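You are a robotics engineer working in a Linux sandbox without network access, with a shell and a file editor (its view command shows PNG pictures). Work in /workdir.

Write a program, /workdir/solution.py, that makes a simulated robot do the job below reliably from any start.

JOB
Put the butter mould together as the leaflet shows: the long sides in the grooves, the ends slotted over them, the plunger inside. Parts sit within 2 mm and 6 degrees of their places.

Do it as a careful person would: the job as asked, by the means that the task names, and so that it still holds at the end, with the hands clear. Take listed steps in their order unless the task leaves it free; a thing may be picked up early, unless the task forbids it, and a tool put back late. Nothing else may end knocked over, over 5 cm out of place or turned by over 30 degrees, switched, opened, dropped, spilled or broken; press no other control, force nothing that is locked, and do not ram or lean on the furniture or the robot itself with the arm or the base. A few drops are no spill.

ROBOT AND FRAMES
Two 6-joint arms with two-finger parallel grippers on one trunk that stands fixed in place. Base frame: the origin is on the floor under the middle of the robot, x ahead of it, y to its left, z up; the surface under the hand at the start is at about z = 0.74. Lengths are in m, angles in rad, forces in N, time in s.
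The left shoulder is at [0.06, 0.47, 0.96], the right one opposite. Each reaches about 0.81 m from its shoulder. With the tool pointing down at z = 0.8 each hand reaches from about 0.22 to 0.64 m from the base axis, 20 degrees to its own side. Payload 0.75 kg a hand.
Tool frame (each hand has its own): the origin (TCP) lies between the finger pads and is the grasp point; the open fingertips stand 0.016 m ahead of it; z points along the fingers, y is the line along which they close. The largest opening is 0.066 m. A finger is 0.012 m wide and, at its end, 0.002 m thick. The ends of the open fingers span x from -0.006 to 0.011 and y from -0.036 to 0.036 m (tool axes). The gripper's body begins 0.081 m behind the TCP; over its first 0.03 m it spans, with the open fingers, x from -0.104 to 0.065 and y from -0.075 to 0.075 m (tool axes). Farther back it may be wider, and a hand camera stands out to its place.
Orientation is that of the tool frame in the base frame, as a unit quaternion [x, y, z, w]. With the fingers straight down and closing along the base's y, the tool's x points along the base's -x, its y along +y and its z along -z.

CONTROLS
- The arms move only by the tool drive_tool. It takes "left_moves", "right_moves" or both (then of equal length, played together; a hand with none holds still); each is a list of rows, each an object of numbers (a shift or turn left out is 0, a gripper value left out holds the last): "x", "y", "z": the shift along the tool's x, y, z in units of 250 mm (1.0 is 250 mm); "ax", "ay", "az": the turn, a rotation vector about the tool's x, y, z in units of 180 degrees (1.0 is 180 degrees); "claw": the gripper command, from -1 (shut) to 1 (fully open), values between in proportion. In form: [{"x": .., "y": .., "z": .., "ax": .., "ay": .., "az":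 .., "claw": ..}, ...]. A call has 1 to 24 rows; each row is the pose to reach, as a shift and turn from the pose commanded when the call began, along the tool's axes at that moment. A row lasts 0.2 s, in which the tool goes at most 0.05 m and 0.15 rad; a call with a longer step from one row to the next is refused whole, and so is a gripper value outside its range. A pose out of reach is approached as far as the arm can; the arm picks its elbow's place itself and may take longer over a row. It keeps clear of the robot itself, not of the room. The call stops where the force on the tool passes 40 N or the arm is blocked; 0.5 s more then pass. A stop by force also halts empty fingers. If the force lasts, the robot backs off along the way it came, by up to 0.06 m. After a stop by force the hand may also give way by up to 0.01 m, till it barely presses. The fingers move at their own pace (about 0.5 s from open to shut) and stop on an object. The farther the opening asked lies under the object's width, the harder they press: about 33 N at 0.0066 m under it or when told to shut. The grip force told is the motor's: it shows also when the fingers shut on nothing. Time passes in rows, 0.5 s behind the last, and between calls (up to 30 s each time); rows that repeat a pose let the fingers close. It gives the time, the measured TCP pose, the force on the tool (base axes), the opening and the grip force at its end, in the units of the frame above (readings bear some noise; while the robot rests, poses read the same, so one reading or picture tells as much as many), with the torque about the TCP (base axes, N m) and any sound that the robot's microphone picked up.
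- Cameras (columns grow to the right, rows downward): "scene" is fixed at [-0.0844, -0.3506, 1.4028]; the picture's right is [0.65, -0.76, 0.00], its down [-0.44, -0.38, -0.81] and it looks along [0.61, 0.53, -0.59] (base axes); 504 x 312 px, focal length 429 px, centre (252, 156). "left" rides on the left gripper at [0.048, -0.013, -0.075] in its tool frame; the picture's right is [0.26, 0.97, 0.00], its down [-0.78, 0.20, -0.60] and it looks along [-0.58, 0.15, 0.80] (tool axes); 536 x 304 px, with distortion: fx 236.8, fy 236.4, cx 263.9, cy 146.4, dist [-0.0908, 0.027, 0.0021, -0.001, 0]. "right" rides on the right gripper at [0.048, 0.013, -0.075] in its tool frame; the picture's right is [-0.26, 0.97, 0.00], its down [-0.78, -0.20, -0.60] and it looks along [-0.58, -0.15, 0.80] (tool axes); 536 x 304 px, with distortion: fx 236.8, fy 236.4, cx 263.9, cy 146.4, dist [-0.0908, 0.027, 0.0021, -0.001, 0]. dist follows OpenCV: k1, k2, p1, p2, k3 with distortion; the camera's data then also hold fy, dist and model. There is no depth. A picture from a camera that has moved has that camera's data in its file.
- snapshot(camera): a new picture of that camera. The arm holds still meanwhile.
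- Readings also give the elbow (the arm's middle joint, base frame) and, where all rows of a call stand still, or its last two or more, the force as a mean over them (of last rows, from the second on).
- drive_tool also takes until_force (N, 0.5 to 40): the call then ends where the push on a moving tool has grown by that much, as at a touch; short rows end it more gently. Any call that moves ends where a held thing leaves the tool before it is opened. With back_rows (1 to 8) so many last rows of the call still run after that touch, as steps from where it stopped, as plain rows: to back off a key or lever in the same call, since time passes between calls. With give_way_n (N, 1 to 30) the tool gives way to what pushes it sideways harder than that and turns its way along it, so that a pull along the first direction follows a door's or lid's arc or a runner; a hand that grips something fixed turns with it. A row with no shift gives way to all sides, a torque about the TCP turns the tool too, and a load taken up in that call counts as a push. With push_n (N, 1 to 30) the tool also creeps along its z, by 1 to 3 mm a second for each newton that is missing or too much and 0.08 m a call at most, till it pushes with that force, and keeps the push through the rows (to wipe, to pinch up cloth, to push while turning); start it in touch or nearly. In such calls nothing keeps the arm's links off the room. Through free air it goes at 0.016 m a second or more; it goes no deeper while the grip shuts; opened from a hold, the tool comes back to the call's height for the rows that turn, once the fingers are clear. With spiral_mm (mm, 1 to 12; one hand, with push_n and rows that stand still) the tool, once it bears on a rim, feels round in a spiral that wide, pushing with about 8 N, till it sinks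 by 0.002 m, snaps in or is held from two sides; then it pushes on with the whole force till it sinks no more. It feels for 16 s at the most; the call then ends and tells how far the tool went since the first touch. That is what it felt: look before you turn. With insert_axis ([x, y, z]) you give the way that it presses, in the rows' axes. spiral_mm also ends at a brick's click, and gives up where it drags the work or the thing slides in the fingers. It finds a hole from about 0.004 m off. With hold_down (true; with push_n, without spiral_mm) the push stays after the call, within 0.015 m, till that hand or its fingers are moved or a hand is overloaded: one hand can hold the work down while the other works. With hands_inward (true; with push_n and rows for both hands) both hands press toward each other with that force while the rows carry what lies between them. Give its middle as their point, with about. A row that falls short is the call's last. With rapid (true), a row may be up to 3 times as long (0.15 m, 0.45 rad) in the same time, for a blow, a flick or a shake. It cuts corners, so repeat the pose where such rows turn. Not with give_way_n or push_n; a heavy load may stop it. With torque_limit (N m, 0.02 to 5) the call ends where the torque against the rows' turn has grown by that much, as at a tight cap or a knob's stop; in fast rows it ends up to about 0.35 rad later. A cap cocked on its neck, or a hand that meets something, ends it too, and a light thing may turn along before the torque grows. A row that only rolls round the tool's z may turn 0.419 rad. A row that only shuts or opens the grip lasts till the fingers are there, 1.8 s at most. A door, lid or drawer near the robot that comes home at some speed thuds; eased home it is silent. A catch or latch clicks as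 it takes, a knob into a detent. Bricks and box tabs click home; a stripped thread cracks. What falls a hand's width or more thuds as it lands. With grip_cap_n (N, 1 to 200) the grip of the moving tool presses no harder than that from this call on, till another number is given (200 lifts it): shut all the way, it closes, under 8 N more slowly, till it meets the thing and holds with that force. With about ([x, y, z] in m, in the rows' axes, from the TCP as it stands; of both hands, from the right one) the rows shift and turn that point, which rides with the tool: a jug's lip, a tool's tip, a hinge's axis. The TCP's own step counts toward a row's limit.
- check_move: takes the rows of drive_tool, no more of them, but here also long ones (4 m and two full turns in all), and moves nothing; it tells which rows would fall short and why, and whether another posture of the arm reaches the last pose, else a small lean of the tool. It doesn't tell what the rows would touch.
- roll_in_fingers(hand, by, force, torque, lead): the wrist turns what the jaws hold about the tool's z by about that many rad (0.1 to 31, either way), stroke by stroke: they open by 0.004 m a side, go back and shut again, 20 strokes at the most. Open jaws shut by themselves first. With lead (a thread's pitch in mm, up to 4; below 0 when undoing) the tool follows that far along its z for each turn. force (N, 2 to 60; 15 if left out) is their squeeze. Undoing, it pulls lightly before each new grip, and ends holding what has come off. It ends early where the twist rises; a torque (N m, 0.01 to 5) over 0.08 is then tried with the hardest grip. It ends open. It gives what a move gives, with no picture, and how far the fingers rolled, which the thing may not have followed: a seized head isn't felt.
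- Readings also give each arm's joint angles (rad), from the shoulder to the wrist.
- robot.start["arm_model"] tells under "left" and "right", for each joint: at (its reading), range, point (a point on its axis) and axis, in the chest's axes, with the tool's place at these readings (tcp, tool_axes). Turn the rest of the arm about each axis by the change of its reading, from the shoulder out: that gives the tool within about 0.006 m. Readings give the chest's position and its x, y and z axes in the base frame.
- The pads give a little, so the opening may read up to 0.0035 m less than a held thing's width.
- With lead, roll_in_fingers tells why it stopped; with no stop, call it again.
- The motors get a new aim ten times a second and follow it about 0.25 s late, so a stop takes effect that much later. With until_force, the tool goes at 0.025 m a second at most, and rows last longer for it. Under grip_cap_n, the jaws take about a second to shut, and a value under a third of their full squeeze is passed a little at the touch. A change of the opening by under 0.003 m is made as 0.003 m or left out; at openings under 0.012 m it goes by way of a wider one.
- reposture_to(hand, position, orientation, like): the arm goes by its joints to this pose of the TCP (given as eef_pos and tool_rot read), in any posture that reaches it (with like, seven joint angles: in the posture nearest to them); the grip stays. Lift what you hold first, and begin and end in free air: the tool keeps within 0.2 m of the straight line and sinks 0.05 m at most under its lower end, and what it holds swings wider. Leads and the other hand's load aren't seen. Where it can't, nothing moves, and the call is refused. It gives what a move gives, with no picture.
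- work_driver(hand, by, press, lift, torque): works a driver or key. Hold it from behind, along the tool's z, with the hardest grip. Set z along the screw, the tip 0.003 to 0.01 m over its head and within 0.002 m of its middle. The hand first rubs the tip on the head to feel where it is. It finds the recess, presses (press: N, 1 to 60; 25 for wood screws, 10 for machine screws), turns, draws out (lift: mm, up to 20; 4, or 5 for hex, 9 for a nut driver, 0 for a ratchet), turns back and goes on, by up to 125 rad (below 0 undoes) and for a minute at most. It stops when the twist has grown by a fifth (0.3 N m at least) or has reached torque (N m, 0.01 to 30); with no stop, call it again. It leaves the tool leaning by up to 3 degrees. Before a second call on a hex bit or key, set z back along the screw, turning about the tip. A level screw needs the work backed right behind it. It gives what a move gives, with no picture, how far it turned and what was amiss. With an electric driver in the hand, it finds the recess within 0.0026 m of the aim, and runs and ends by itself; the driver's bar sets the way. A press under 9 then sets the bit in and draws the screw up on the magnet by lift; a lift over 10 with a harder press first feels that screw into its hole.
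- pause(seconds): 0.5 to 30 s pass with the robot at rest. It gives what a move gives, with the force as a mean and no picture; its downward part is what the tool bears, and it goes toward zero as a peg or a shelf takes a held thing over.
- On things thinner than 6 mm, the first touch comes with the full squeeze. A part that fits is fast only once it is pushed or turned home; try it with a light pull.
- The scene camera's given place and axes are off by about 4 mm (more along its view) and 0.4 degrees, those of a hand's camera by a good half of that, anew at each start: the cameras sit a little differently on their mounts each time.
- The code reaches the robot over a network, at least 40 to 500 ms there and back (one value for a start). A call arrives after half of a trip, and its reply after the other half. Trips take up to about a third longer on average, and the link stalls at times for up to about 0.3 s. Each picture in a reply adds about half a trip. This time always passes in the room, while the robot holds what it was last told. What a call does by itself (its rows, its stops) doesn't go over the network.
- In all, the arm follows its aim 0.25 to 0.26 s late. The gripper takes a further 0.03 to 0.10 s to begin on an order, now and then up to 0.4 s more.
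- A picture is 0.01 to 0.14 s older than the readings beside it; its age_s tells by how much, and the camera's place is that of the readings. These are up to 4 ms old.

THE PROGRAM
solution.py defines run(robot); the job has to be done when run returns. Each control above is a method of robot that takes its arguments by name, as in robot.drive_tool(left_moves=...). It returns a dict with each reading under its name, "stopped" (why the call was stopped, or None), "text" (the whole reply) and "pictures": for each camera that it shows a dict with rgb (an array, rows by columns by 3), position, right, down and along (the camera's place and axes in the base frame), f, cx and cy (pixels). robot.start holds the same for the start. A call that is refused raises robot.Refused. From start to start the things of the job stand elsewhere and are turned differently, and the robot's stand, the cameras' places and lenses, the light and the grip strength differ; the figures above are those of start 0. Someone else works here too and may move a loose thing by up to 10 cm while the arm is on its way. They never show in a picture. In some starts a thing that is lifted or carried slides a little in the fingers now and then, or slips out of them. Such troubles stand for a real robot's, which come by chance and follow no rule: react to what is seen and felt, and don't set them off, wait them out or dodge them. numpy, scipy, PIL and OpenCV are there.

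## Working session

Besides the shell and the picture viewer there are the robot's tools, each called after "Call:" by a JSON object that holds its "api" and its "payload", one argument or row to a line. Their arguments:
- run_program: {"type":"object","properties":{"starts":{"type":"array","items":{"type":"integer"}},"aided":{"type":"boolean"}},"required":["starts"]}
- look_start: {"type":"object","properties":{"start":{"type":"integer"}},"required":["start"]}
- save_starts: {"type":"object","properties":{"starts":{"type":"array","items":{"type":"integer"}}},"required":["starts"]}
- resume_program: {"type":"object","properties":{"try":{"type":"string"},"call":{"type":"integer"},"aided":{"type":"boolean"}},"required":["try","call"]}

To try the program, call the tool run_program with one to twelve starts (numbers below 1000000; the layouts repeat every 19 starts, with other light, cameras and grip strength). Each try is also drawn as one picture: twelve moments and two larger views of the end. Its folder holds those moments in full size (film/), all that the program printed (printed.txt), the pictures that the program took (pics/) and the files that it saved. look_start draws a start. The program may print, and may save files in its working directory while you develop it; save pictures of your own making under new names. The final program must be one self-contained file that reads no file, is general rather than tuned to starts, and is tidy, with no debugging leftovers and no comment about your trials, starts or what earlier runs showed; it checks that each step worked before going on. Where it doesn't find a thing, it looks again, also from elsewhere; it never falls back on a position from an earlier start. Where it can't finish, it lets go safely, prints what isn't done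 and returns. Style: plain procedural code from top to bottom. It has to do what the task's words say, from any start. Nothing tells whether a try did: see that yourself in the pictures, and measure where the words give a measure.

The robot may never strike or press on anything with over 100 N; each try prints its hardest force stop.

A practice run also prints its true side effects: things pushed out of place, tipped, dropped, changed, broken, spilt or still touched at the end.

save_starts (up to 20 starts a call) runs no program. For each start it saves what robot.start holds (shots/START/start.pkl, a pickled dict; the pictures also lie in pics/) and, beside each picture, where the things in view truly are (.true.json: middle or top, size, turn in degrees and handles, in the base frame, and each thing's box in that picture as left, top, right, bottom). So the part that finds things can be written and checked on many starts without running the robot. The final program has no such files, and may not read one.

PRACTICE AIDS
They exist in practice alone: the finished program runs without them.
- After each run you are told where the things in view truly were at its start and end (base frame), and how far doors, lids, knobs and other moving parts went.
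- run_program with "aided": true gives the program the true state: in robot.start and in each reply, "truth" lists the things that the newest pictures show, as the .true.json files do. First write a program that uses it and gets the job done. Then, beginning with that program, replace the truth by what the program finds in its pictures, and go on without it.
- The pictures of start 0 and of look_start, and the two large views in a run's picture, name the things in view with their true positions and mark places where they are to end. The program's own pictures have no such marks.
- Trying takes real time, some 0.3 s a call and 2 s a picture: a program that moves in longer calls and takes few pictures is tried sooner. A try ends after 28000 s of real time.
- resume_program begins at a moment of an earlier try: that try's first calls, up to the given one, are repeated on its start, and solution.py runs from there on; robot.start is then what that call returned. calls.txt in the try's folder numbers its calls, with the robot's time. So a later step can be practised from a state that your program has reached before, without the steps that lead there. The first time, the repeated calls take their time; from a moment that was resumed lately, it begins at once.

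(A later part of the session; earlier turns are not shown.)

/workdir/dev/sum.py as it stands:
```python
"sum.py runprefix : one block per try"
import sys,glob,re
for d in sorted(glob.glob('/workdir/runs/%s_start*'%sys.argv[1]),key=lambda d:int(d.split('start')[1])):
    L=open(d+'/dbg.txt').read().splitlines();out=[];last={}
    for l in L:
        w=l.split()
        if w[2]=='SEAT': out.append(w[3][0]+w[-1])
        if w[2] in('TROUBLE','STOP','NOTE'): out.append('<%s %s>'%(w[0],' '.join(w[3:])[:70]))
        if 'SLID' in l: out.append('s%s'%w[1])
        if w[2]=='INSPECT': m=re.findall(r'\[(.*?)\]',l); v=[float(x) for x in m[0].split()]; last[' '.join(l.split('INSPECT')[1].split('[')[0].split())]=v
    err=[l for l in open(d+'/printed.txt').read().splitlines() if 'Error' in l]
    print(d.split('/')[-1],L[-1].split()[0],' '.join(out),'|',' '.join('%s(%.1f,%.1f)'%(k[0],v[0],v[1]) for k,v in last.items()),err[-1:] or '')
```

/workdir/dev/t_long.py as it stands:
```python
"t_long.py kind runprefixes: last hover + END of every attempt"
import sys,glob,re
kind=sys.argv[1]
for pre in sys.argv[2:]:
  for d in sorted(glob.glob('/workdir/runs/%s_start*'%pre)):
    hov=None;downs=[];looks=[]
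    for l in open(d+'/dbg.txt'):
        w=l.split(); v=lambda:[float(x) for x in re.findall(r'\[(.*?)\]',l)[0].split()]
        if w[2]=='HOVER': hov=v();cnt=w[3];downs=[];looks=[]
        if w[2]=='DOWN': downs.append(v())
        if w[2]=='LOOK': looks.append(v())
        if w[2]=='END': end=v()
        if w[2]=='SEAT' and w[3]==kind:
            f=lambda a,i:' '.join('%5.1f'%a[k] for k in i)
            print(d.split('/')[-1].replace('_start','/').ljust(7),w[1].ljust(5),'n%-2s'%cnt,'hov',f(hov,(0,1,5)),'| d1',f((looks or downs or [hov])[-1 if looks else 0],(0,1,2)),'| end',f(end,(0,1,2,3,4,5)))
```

```bash
cd /workdir; python dev/sum.py 028; grep -n -B14 -A6 -m2 "TROUBLE" runs/028_start17/dbg.txt | cut -c1-200; cat dev/t_insp.py
```

```text
028_start3 c567 sp10 l-1.7 sp20 sp21 l0.4 sp36 e-0.1 sp66 e24.9 e25.1 e-0.2 <c268 stopped in row 7 (left hand): the held thing left the tool; the comman> <c268 the left arm was stopped: stopped in row 7 (left hand): the held thing> <c278 found plunger [544.3 384.4 738.4 | 3.29 -1.23 62.20]> sp97 <c299 the plunger has slid in the fingers> sp101 sp102 <c315 the plunger has slid in the fingers> sp105 <c327 the plunger has slid in the fingers> sp108 sp111 sp112 sp113 p-0.7 <c369 true up end 2 [ 0.45 -0.74 0. ]> <c383 true up end 2 [0.27 0.16 0. ]> <c403 true up end 1 [ 0.42 -0.2 0. ]> <c415 true up end 1 [0.64 0.02 0. ]> sp137 <c431 high plunger> <c439 stopped in row 5 (left hand): the held thing left the tool; the comman> <c439 the left arm was stopped: stopped in row 5 (left hand): the held thing> <c449 found plunger [691.8 23.5 812.7 | 44.78 -72.43 -83.04]> <c463 the plunger isn't where it was> <c474 found plunger [780.5 142.9 761.5 | 13.47 -2.04 65.54]> <c482 the plunger is out of reach> <c502 the plunger is out of reach> <c517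 the plunger is out of reach> <c533 the plunger is out of reach> <c549 the plunger is out of reach> <c565 the plunger is out of reach> | l(-0.0,0.6) l(0.6,0.8) e(0.8,-0.1) e(0.5,-0.2) p(1.5,-1.4) 
028_start4 c461 sp16 l3.8 sp19 l6.7 l6.5 l0.1 sp37 l0.9 e24.2 e46.4 sp78 e34.8 e-0.7 sp102 e25.6 e0.6 sp138 sp145 p0.3 sp150 <c437 true up end 2 [ 0.51 -1.37 0. ]> | l(0.2,-0.1) l(0.2,0.3) e(0.4,-0.7) e(0.0,-0.2) p(1.1,0.0) 
028_start6 c330 <c17 stopped in row 1 (left hand): the held thing left the tool; the comman> <c17 the left arm was stopped: stopped in row 1 (left hand): the held thing> <c27 found long 2 [422.3 625.8 748.5 | -0.04 -0.84 154.07]> sp13 sp20 l2.6 sp21 sp29 l-0.0 sp33 sp49 e2.1 sp51 sp63 e2.8 sp71 <c222 the plunger has slid in the fingers> sp74 p-0.4 <c266 true up end 1 [-1.88 0.22 0. ]> sp91 <c290 true up end 2 [-0.54 0.01 0. ]> <c302 true up end 2 [-0.49 0.03 0. ]> <c316 true up end 1 [-1.68 -0.03 0. ]> sp104 | l(-0.4,-1.6) l(0.0,-0.5) e(-0.6,0.2) e(-1.4,-0.2) p(-1.2,-0.0) 
028_start7 c355 l0.2 l-0.1 e-0.1 e0.6 <c227 the plunger has moved> sp87 p0.9 <c285 true up end 1 [-0.79 0.29 0. ]> <c299 true up end 1 [-0.77 0.24 0. ]> <c317 true up end 1 [-0.75 0.16 0. ]> <c335 true up end 1 [-0.73 -0.12 0. ]> | l(-0.5,-0.7) l(-0.9,-0.6) e(-0.6,0.2) e(-0.8,-0.1) p(-1.0,1.1) 
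028_start8 c912 l6.4 l6.6 sp26 l3.4 sp27 <c88 stopped in row 6 (left hand): the held thing left the tool; the comman> <c88 the left arm was stopped: stopped in row 6 (left hand): the held thing> <c98 found long 1 [534.1 696.3 748.0 | 0.44 -0.28 -17.58]> l-0.2 sp62 e23.5 e24.2 e10.4 sp81 sp87 e3.1 sp111 p-0.2 <c356 true up end 1 [0.69 0.74 0. ]> <c372 true up end 2 [ 0.69 -0.44 0. ]> <c392 true up end 2 [ 0.15 -0.3 0. ]> <c404 true up end 2 [ 0.22 -0.28 0. ]> <c418 true up end 2 [ 0.49 -0.31 0. ]> <c430 true up end 2 [ 0.45 -0.32 0. ]> <c444 true up end 1 [0.59 0.36 0. ]> <c464 true up end 1 [0.51 0.35 0. ]> <c476 true up end 1 [0.41 0.35 0. ]> <c488 true up end 1 [0.77 0.38 0. ]> <c502 the parts don't sit well yet> <c516 true up end 1 [0.85 0.42 0. ]> <c542 true up end 1 [-0.12 0.23 0. ]> <c556 true up end 1 [-0.27 0.24 0. ]> <c570 true up end 1 [-0.27 0.17 0. ]> <c586 true up end 1 [-0.54 0.2 0. ]> <c600 true up end 1 [-0.33 0.16 0. ]> <c622 true up end 1 [0. 0.29 0. ]> <c634 true up end 1 [0.39 0.39 0. ]> <c648 true up end 1 [0.66 0.42 0. ]> <c662 true up end 1 [0.67 0.47 0. ]> <c682 true up end 1 [0.05 0.31 0. ]> <c694 true up end 1 [-0.12 0.34 0. ]> <c714 true up end 1 [-0.11 0.27 0. ]> <c730 true up end 1 [0.31 0.35 0. ]> <c744 the parts don't sit well yet> <c758 true up end 1 [-0.14 0.27 0. ]> <c780 true up end 1 [-0.14 0.23 0. ]> <c794 true up end 2 [ 0.27 -0.15 0. ]> <c814 true up end 1 [-0.65 0.25 0. ]> <c828 true up end 2 [ 0.21 -0.3 0. ]> <c844 true up end 1 [-0.69 0.33 0. ]> <c864 true up end 1 [-0.48 0.34 0. ]> <c888 true up end 1 [-0.52 0.27 0. ]> | l(-0.4,-0.4) l(-0.1,-0.2) e(-0.8,-0.0) e(-0.0,0.2) p(5.9,0.6) 
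028_start10 c527 l6.5 sp22 l4.3 sp25 l2.7 sp26 sp32 <c95 the base has moved> sp37 <c109 the base has moved> sp41 <c123 the base has moved> <c137 the base has moved> <c154 the base has moved> <c168 the base has moved> sp58 <c184 the base has moved> sp63 <c206 the base has moved> sp69 sp71 <c226 the long 1 can't be put in with this grip> sp73 sp84 l2.9 sp93 sp100 e23.4 e25.2 sp113 sp116 e29.3 sp126 <c390 the end 1 can't be put in with this grip> sp128 sp135 e25.8 e26.3 sp158 e22.0 sp159 sp159 <c499 the end rack has moved> sp165 sp165 <c525 the end rack has moved> | l(-1.5,-0.4) l(-0.8,0.3) e(0.1,1.1) 
028_start11 c314 l6.7 l1.0 l1.6 sp37 e1.0 e0.8 sp96 sp100 p0.5 sp101 | l(-0.3,-0.0) l(-0.5,-0.0) e(-0.3,-0.3) e(0.2,0.6) p(-0.8,-0.2) 
028_start12 c263 sp12 l-1.0 l-0.5 sp44 e-0.4 sp61 e-0.1 p-0.2 | l(-0.3,-0.2) l(0.2,0.2) e(0.0,-0.3) e(-0.6,-0.4) p(0.5,-0.4) 
028_start13 c478 <c14 the fingers missed the base> <c31 the fingers missed the base> sp19 l5.8 l6.0 l5.5 l-0.8 sp47 l-0.4 sp65 sp70 sp71 e0.4 sp90 sp94 sp100 e-0.5 sp114 <c361 the plunger has slid in the fingers> sp117 <c373 the plunger has slid in the fingers> sp120 <c385 the plunger has slid in the fingers> sp123 <c397 the plunger has slid in the fingers> sp126 <c409 the plunger has slid in the fingers> sp129 <c421 the plunger has slid in the fingers> sp132 <c433 the plunger has slid in the fingers> sp135 <c445 the plunger has slid in the fingers> sp138 <c457 the plunger has slid in the fingers> sp141 <c469 the plunger has slid in the fingers> | l(-0.1,-0.2) l(0.5,0.0) e(0.1,-0.5) e(0.4,-0.4) 
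028_start17 c307 sp19 l3.5 sp23 l3.5 sp24 <c88 the base has moved> <c102 the base has moved> <c127 the base has moved> <c141 the base has moved> <c157 the base has moved> l8.3 <c181 the base has moved> <c198 the base has moved> <c218 the base has moved> <c242 the base has moved> <c259 the base has moved> <c276 the base has moved> <c298 the base has moved> | l(-0.9,0.5) 
66-c73 p26 sight left long rack ok fits 1 m0.96 s135 z1.7 moved [1.1 -0.9 -0.0 | -0.01 -0.00 -0.09]
67-c73 p26 part long 2 ok e0.95 s99 moved [0.0 -0.2 0.2 | -0.38 -0.10 0.01] true-est [-6.  1. -0.] tilt 0
68-c73 p26 GRIP long 2 left [-20.0 0.0 42.0 | 0.00 180.00 0.00] at [504.3 532.9 748.0 | -0.03 -0.03 40.57]
69-c75 p27 sight left long rack ok fits 1 m0.97 s159 z1.5 moved [-0.4 0.5 0.0 | -0.01 -0.00 -0.01]
70-c77 p28 sight left long rack ok fits 1 m0.97 s193 z1.7 moved [-1.0 0.7 0.0 | 0.00 -0.01 0.02]
71-c79 p29 sight left long rack ok fits 1 m0.97 s190 z0.5 moved [-0.1 0.1 0.0 | -0.00 -0.00 -0.00]
72-c82 p30 part long 2 ok e0.94 s133 moved [0.6 0.7 0.5 | 0.75 -0.24 0.13] true-est [-5.  1.  1.] tilt 1
73-c82 p30 CHECKPOINT fit_in long 2
74-c84 p31 sight left base ok fits 2 m0.85 s119 z1.1 moved [-1.5 0.5 0.0 | 0.00 -0.00 -0.21]
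75-c84 p31 part long 2 ok e0.86 s98 moved [-0.1 0.1 -0.0 | 0.12 0.02 0.06] true-est [-9.  3. -0.] tilt 0
76-c86 p32 sight left base ok fits 5 m0.75 s142 z1.1 moved [0.1 -0.8 0.0 | 0.01 -0.00 0.16]
77-c86 p32 part long 2 ok e0.90 s94 moved [-0.1 0.0 -0.0 | 0.02 0.03 0.00] true-est [-9.  3. -1.] tilt 1
78-c88 p33 sight left base FAILED fits 5 m0.53 s61 z1.1 moved [-0.0 -0.0 0.0 | -0.00 -0.00 -0.00]
79-c88 p33 part long 2 ok e0.79 s82 moved [-0.1 0.0 -0.0 | 0.01 0.05 -0.04] true-est [-9.  2. -0.] tilt 1
80:c88 p33 TROUBLE the base has moved
81-c88 p33 CHECKPOINT recover
82-c96 p34 sight left base ok fits 1 m0.94 s75 z0.5 moved [0.2 -0.2 -0.0 | 0.00 0.00 -0.07]
83-c96 p34 CHECKPOINT fetch long 2
84-c96 p34 CHECKPOINT fit_in long 2
85-c98 p35 sight left base ok fits 2 m0.85 s124 z1.0 moved [-0.0 0.2 -0.0 | 0.00 -0.00 0.01]
86-c98 p35 part long 2 ok e0.86 s95 moved [-0.1 -0.2 -0.0 | -0.22 0.10 -0.18] true-est [-9.  3. -1.] tilt 1
87-c100 p36 sight left base ok fits 5 m0.75 s142 z0.9 moved [-0.1 -0.2 0.0 | 0.00 -0.00 0.07]
88-c100 p36 part long 2 ok e0.86 s89 moved [-0.0 -0.2 -0.0 | -0.23 0.08 -0.18] true-est [-9.  4. -0.] tilt 1
89-c102 p37 sight left base FAILED fits 5 m0.55 s62 z1.1 moved [-0.0 -0.0 0.0 | 0.00 -0.00 -0.00]
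90-c102 p37 part long 2 ok e0.83 s78 moved [0.0 0.0 0.0 | -0.06 0.06 -0.20] true-est [-9.  2. -1.] tilt 1
91:c102 p37 TROUBLE the base has moved
92-c102 p37 CHECKPOINT recover
93-c110 p38 sight left base ok fits 1 m0.94 s76 z0.4 moved [0.1 -0.2 0.0 | 0.00 -0.00 -0.04]
94-c110 p38 CHECKPOINT fetch long 2
95-c110 p38 CHECKPOINT fit_in long 2
96-c112 p39 sight left base ok fits 2 m0.86 s126 z1.1 moved [-0.1 0.1 -0.0 | 0.00 -0.00 0.00]
97-c112 p39 part long 2 ok e0.87 s98 moved [-0.1 -0.2 0.1 | -0.32 -0.01 -0.10] true-est [-9.  3. -1.] tilt 0
import sys,pickle,re,glob
from multiprocessing import Pool
exec(''.join(open('/workdir/src/p%d.py'%i).read() for i in (1,2,3)))
np.set_printoptions(linewidth=220,suppress=True,precision=1)
H={"long":.03,"end":.0263,"plunger":.043}
PLACES = {"long": [shift(0, side * GROOVE_Y, BASE_TOP - GROOVE_DEPTH) for side in (1, -1)],
          "end": [shift(side * NOTCH_X, 0, BASE_TOP) @ ACROSS for side in (1, -1)], "plunger": [shift(z=BASE_TOP)]}
KNOB_POINTS = MM*np.array([(r*np.cos(a), r*np.sin(a), z) for a in np.arange(0,360,7.5)*DEG for r,z in [(15,66)]+[(15*np.cos(b),79+8.5*np.sin(b)) for b in np.arange(0,80,10)*DEG]])
def knob_outline(view,pose):
    ring=KNOB_POINTS[cv2.convexHull(project(view,carry(pose,KNOB_POINTS)).astype(np.float32),returnPoints=False)[:,0]]
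    t=np.roll(ring,-1,0)-np.roll(ring,1,0)
    return dict(points=ring,tangents=t/norm(t,axis=1,keepdims=True),boxes=SHAPES['plunger']['boxes'][:1],stuff=SHAPES['plunger']['stuff'][:1])
O=dict(basez=.1,baset=.05,z=2,pitch=1.2,roll=1.0,floor=.25,passes=3,grow=0,top=22,bottom=0,fused=0)
for a in sys.argv[1:]:
    if '=' in a: O[a.split('=')[0]]=float(a.split('=')[1])
def slab():
    b=box(-(94.3+O['grow'])*MM,(94.3+O['grow'])*MM,-(66.8+O['grow'])*MM,(66.8+O['grow'])*MM,O['bottom']*MM,O['top']*MM);return make_shape(box_edges(b),[b],[WOOD])
def joint(sights,kind,start):
    pose=start;spread=spread_of(1.5*MM,1.5*MM,O['z']*MM,*( (O['roll']*DEG,O['pitch']*DEG,DEG) if kind!='plunger' else [.1*DEG]*3));ev=[]
    for view,base,others in (sights*2)[:int(O['passes'])]:
        shape=knob_outline(view,base@pose) if kind=='plunger' else SHAPES[kind]
        fit=fit_edges(view,shape,base@pose,spread,others,(5,4,3,2.5))
        pose,spread=inv(base)@fit['pose'],fit['spread']+spread_of([O['floor']*MM]*3,[.05*DEG]*3)
    for view,base,others in sights:
        shape=knob_outline(view,base@pose) if kind=='plunger' else SHAPES[kind]
        ev.append(fit_edges(view,shape,base@pose,spread_of([.2*MM]*3,[.05*DEG]*3),others,(2.5,))['match' if kind=='plunger' else 'even'])
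    return pose,ev
def one(D):
    V=[]
    nominal={n:min(PLACES[p['kind']],key=lambda q:norm(q[:2,3]-p['pose'][:2,3])) for n,p in D['parts'].items()}
    for w in D['views']:
        v=make_view(w['picture']);hide_fingers(v,*w['fingers']);base=w['comp']['pose']
        parts=[(SHAPES[p['kind']],base@nominal[n]) for n,p in D['parts'].items()]
        base=fit_edges(v,slab(),base,spread_of(MM,MM,O['basez']*MM,O['baset']*DEG,O['baset']*DEG,DEG),parts,(4,4,3,2.5))['pose']
        V.append((v,base))
    out=[]
    for n,p in D['parts'].items():
        S=[(v,b,[(base_shape([]),b)]+[(SHAPES[q['kind']],b@nominal[m]) for m,q in D['parts'].items() if m!=n]) for v,b in V]
        pose,ev=joint(S,p['kind'],nominal[n]);c=np.array([0,0,H[p['kind']]])
        out.append((D['id'],p['kind'],n,(carry(pose,c)-carry(nominal[n],c))/MM,(p['true']-carry(nominal[n],c))/MM,to_vector(inv(nominal[n])@pose)[3:]/DEG,p['tilt'],np.array(ev),sum(inv(b)[:2,3] for v,b in V)))
    return out
data=pickle.load(open('/tmp/insp.pkl','rb'))
data=[D for D in data if not(D['id'].startswith('028/8 ') and int(D['id'].split('p')[1])>145) and not(D['id'].startswith('028/3 ') and int(D['id'].split('p')[1])>145)]
R=sum(Pool(2).map(one,data),[])
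for k in H:
    r=[x for x in R if x[1]==k];e=np.array([x[3]-x[4] for x in r]);ok=np.array([x[4][2]<1.5 for x in r])
    print(k,len(r),'mean',np.round(e[ok].mean(0),2).tolist(),'sd',np.round(e[ok].std(0),2).tolist(),'max z seated %.1f'%max(x[3][2] for x,o in zip(r,ok) if o),'max pitch %.1f'%max(abs(x[5][1]) for x,o in zip(r,ok) if o),'min ev %.2f'%min(x[7].mean() for x in r))
    for x,o in zip(r,ok):
        if 'v' in sys.argv and (k=='plunger' or not o or x[3][2]>1.3 or abs(x[5][1])>.8 or x[7].mean()<.7): print('   ',x[0],x[2],'est',x[3],'true',x[4],'rot',x[5],'t',x[6],'ev %.2f %.2f'%tuple(x[7]))

G={}
for x in R:
    if x[4][2]<1.5 and x[6]<2:
        u=x[8]/norm(x[8]);e=(x[3]-x[4]);G.setdefault(x[0].split()[0],[]).append([e[:2]@u,np.cross(u,e[:2]),e[2],e[0]*np.sign(u[0]),e[1]*np.sign(u[1])])
M=np.array([np.mean(g,0) for g in G.values()]);print('per run: toward cam, side, z, x->cam, y->cam',np.round(M.mean(0),2).tolist(),np.round(M.std(0),2).tolist())
for k,half in (('long',75),('end',56)):
    for hi in (False,True):
        print(k,'high' if hi else 'seated',np.sort([x[3][2]+half*abs(x[5][1])*DEG for x in R if x[1]==k and (x[4][2]>1.5)==hi and (hi or not x[0].startswith('028/6') )])[(slice(None) if hi else slice(-12,None))])
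print('roll of ends',np.sort([abs(x[5][0]) for x in R if x[1]=='end' and x[6]==0])[-8:],[round(abs(x[5][0]),1) for x in R if x[1]=='end' and x[6]==2])
```

```bash
cd /workdir; python dev/t_long.py long 028 | awk '{h=$(NF-3); p=$(NF-1); if(p<0)p=-p; printf "%s  top %.1f\n",$0,h+1.31*p}' | cut -c1-150; cat dev/t_hold.py | head -40
```

```text
028/10  p15   n3  hov  -0.3   0.4   0.3 | d1   0.2  -0.4   7.8 | end   0.5  -0.0   6.5  -0.2   0.0   0.2  top 6.5
028/10  p22   n7  hov  -0.0   0.3   0.2 | d1  -0.0  -0.4   7.6 | end  -0.3   0.1   4.3   0.1   2.2  -0.0  top 7.2
028/10  p25   n0  hov   0.3  -0.3   0.2 | d1  -0.0  -0.8   6.1 | end  -0.2   0.5   2.7   0.4   2.2   0.1  top 5.6
028/10  p84   n4  hov  -0.5   0.1   0.2 | d1  -0.3  -0.8   7.2 | end  -1.2   0.3   2.9   0.2   1.3  -0.1  top 4.6
028/11  p15   n2  hov   0.5  -0.2  -0.1 | d1   0.4  -0.6   7.0 | end   1.1  -1.0   6.7  -0.3  -0.3   0.0  top 7.1
028/11  p20   n3  hov   0.7  -0.1  -0.1 | d1   0.3  -0.4   6.5 | end   1.2  -0.4   1.0   0.1  -0.5   0.1  top 1.7
028/11  p31   n1  hov  -0.5  -0.1  -0.2 | d1  -1.2  -0.3   6.7 | end   0.7  -0.0   1.6   0.3  -0.1  -0.3  top 1.7
028/12  p17   n7  hov   0.2   0.4  -0.2 | d1  -0.6   0.5   5.9 | end   1.8   0.6  -1.0   0.4  -0.1  -0.3  top -0.9
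028/12  p30   n3  hov   0.2   0.4   0.3 | d1  -0.6   0.1   6.1 | end   0.7   0.4  -0.5   0.2  -0.1  -0.0  top -0.4
028/13  p23   n5  hov  -0.9  -0.0   0.0 | d1   0.5   0.7   6.8 | end  -0.6  -0.7   5.8  -0.4  -0.1   0.0  top 5.9
028/13  p28   n5  hov  -0.3   0.4   0.2 | d1   0.8   1.0   7.2 | end   1.3   1.0   6.0   0.1  -0.2   0.2  top 6.3
028/13  p33   n3  hov  -0.1   0.3  -0.1 | d1   0.7   0.1   7.0 | end  -1.3   0.2   5.5   0.1  -0.0  -0.1  top 5.5
028/13  p40   n4  hov  -0.8   0.2   0.2 | d1   0.6  -0.0   6.3 | end   1.1   0.2  -0.8   0.1  -0.4   0.0  top -0.3
028/13  p58   n4  hov  -0.6  -0.2  -0.2 | d1   0.3   0.1   6.5 | end   0.4  -0.0  -0.4   0.2  -0.5  -0.4  top 0.3
028/17  p19   n8  hov  -0.6   0.7  -0.1 | d1  -0.8   0.4   6.5 | end  -1.1   0.4   3.5  -0.2   2.7  -0.1  top 7.0
028/17  p23   n1  hov  -0.4   0.1   0.1 | d1  -0.5  -0.2   6.8 | end  -0.8  -0.2   3.5  -0.1   2.6  -0.0  top 6.9
028/17  p58   n2  hov  -0.0   0.0  -0.1 | d1   0.2  -0.9   8.7 | end   0.4  -0.9   8.3  -0.3  -0.1  -0.2  top 8.4
028/3   p12   n3  hov  -0.5  -0.2  -0.1 | d1   0.7   0.1   4.7 | end  -0.4   0.0  -1.7   0.3  -0.2  -0.2  top -1.4
028/3   p29   n9  hov  -0.5  -0.3  -0.2 | d1   0.4   0.2   6.2 | end  -0.2  -0.5   0.4   0.0  -0.4  -0.2  top 0.9
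028/4   p16   n3  hov  -0.0   0.1  -0.1 | d1  -0.7   0.4   6.9 | end  -1.8   0.5   3.8  -0.2   2.8  -0.1  top 7.5
028/4   p22   n4  hov  -0.3  -0.3   0.1 | d1  -0.4  -0.6   6.9 | end  -0.2  -0.5   6.7  -0.2  -0.0   0.1  top 6.7
028/4   p26   n4  hov   0.8   0.1  -0.1 | d1   0.6  -0.1   7.4 | end   0.3   0.6   6.5   0.0   0.1   0.1  top 6.6
028/4   p30   n1  hov   0.5  -0.1  -0.0 | d1   1.6  -0.2   6.3 | end   1.1   0.5   0.1  -0.2  -0.4  -0.1  top 0.6
028/4   p42   n3  hov   0.2  -0.4   0.2 | d1  -0.3  -0.2   7.0 | end  -0.3   0.6   0.9   0.3   0.2   0.1  top 1.2
028/6   p20   n6  hov  -0.5  -0.4  -0.0 | d1  -0.0   0.2   7.0 | end   0.5   0.1   2.6  -0.6  -2.0  -0.2  top 5.2
028/6   p32   n3  hov  -0.5   0.4   0.1 | d1  -0.8  -1.3   7.3 | end   0.7   0.4  -0.0  -0.5   0.1   0.3  top 0.1
028/7   p16   n5  hov   0.0  -0.2  -0.3 | d1  -0.3  -0.5   7.0 | end   1.0  -0.3   0.2  -0.1  -0.5  -0.1  top 0.9
028/7   p27   n2  hov  -0.3   0.2  -0.3 | d1  -1.0   0.7   5.9 | end   0.8  -0.2  -0.1  -0.1  -0.4  -0.2  top 0.4
028/8   p19   n7  hov   0.1  -0.2  -0.1 | d1   0.1   0.1   6.7 | end  -0.8   0.6   6.4   0.2   0.3   0.0  top 6.8
028/8   p22   n0  hov   0.6   0.2  -0.1 | d1  -0.7   0.2   6.9 | end  -1.4   0.5   6.6   0.2   0.0   0.0  top 6.6
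028/8   p26   n1  hov   0.3   0.1   0.2 | d1  -0.3   0.6   6.5 | end  -0.5   0.8   3.4   0.5   2.7  -0.1  top 6.9
028/8   p45   n2  hov   0.5   0.2   0.1 | d1  -0.1   0.6   5.7 | end  -0.2   0.2  -0.2  -0.2   0.2  -0.0  top 0.1
import sys,pickle
exec(open('/workdir/src/p1.py').read()+open('/workdir/src/p2.py').read())
np.set_printoptions(linewidth=200,suppress=True,precision=2)
def held(d):
    for e in pickle.load(open(d+'/log.pkl','rb')):
        for f in e['fits']:
            b=f['shape']['boxes'];k=[k for k in('long','end','plunger') if b.shape==SHAPES[k]['boxes'].shape and abs(b-SHAPES[k]['boxes']).max()<1e-5]
            if k and not f['k'] and not f['a'] and 'fingers' in e and abs(e['fingers'][1]-(.028 if k[0]=='plunger' else .01))<.004: yield e,f,k[0]
if __name__=='__main__':
  for d in sys.argv[1:]:
    R={}
    for e,f,k in held(d):
        v=make_view(e['picture']);hide_fingers(v,*e['fingers']);g=f['guess'];grip=inv(g)@e['fingers'][0]
        # prior about the TCP
        S=spread_of(1.5*MM,.5*MM,5*MM,2*DEG,3*DEG,.7*DEG);Rm=grip[:3,:3];p=grip[:3,3]
        A=np.zeros((6,6));A[:3,:3]=A[3:,3:]=Rm;A[:3,3:]=np.cross(p,Rm.T).T
        fit=fit_edges(v,SHAPES[k],g,A@S@A.T,f['others'])
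        o=to_vector(inv(g)@fit['pose'])/np.repeat([MM,DEG],3)*([1,1,1,1,1,1] if grip[0,0]>0 else [-1,-1,1,-1,-1,1])
        R.setdefault(k,[]).append(np.r_[o,fit['match'],np.sqrt(np.diag(fit['spread']))/np.repeat([MM,DEG],3)])
    for k,r in R.items(): r=np.array(r);print(d[-7:],k,len(r),'mean',r.mean(0)[:7],'sd',r.std(0)[:6],'claimed',r.mean(0)[7:])
```

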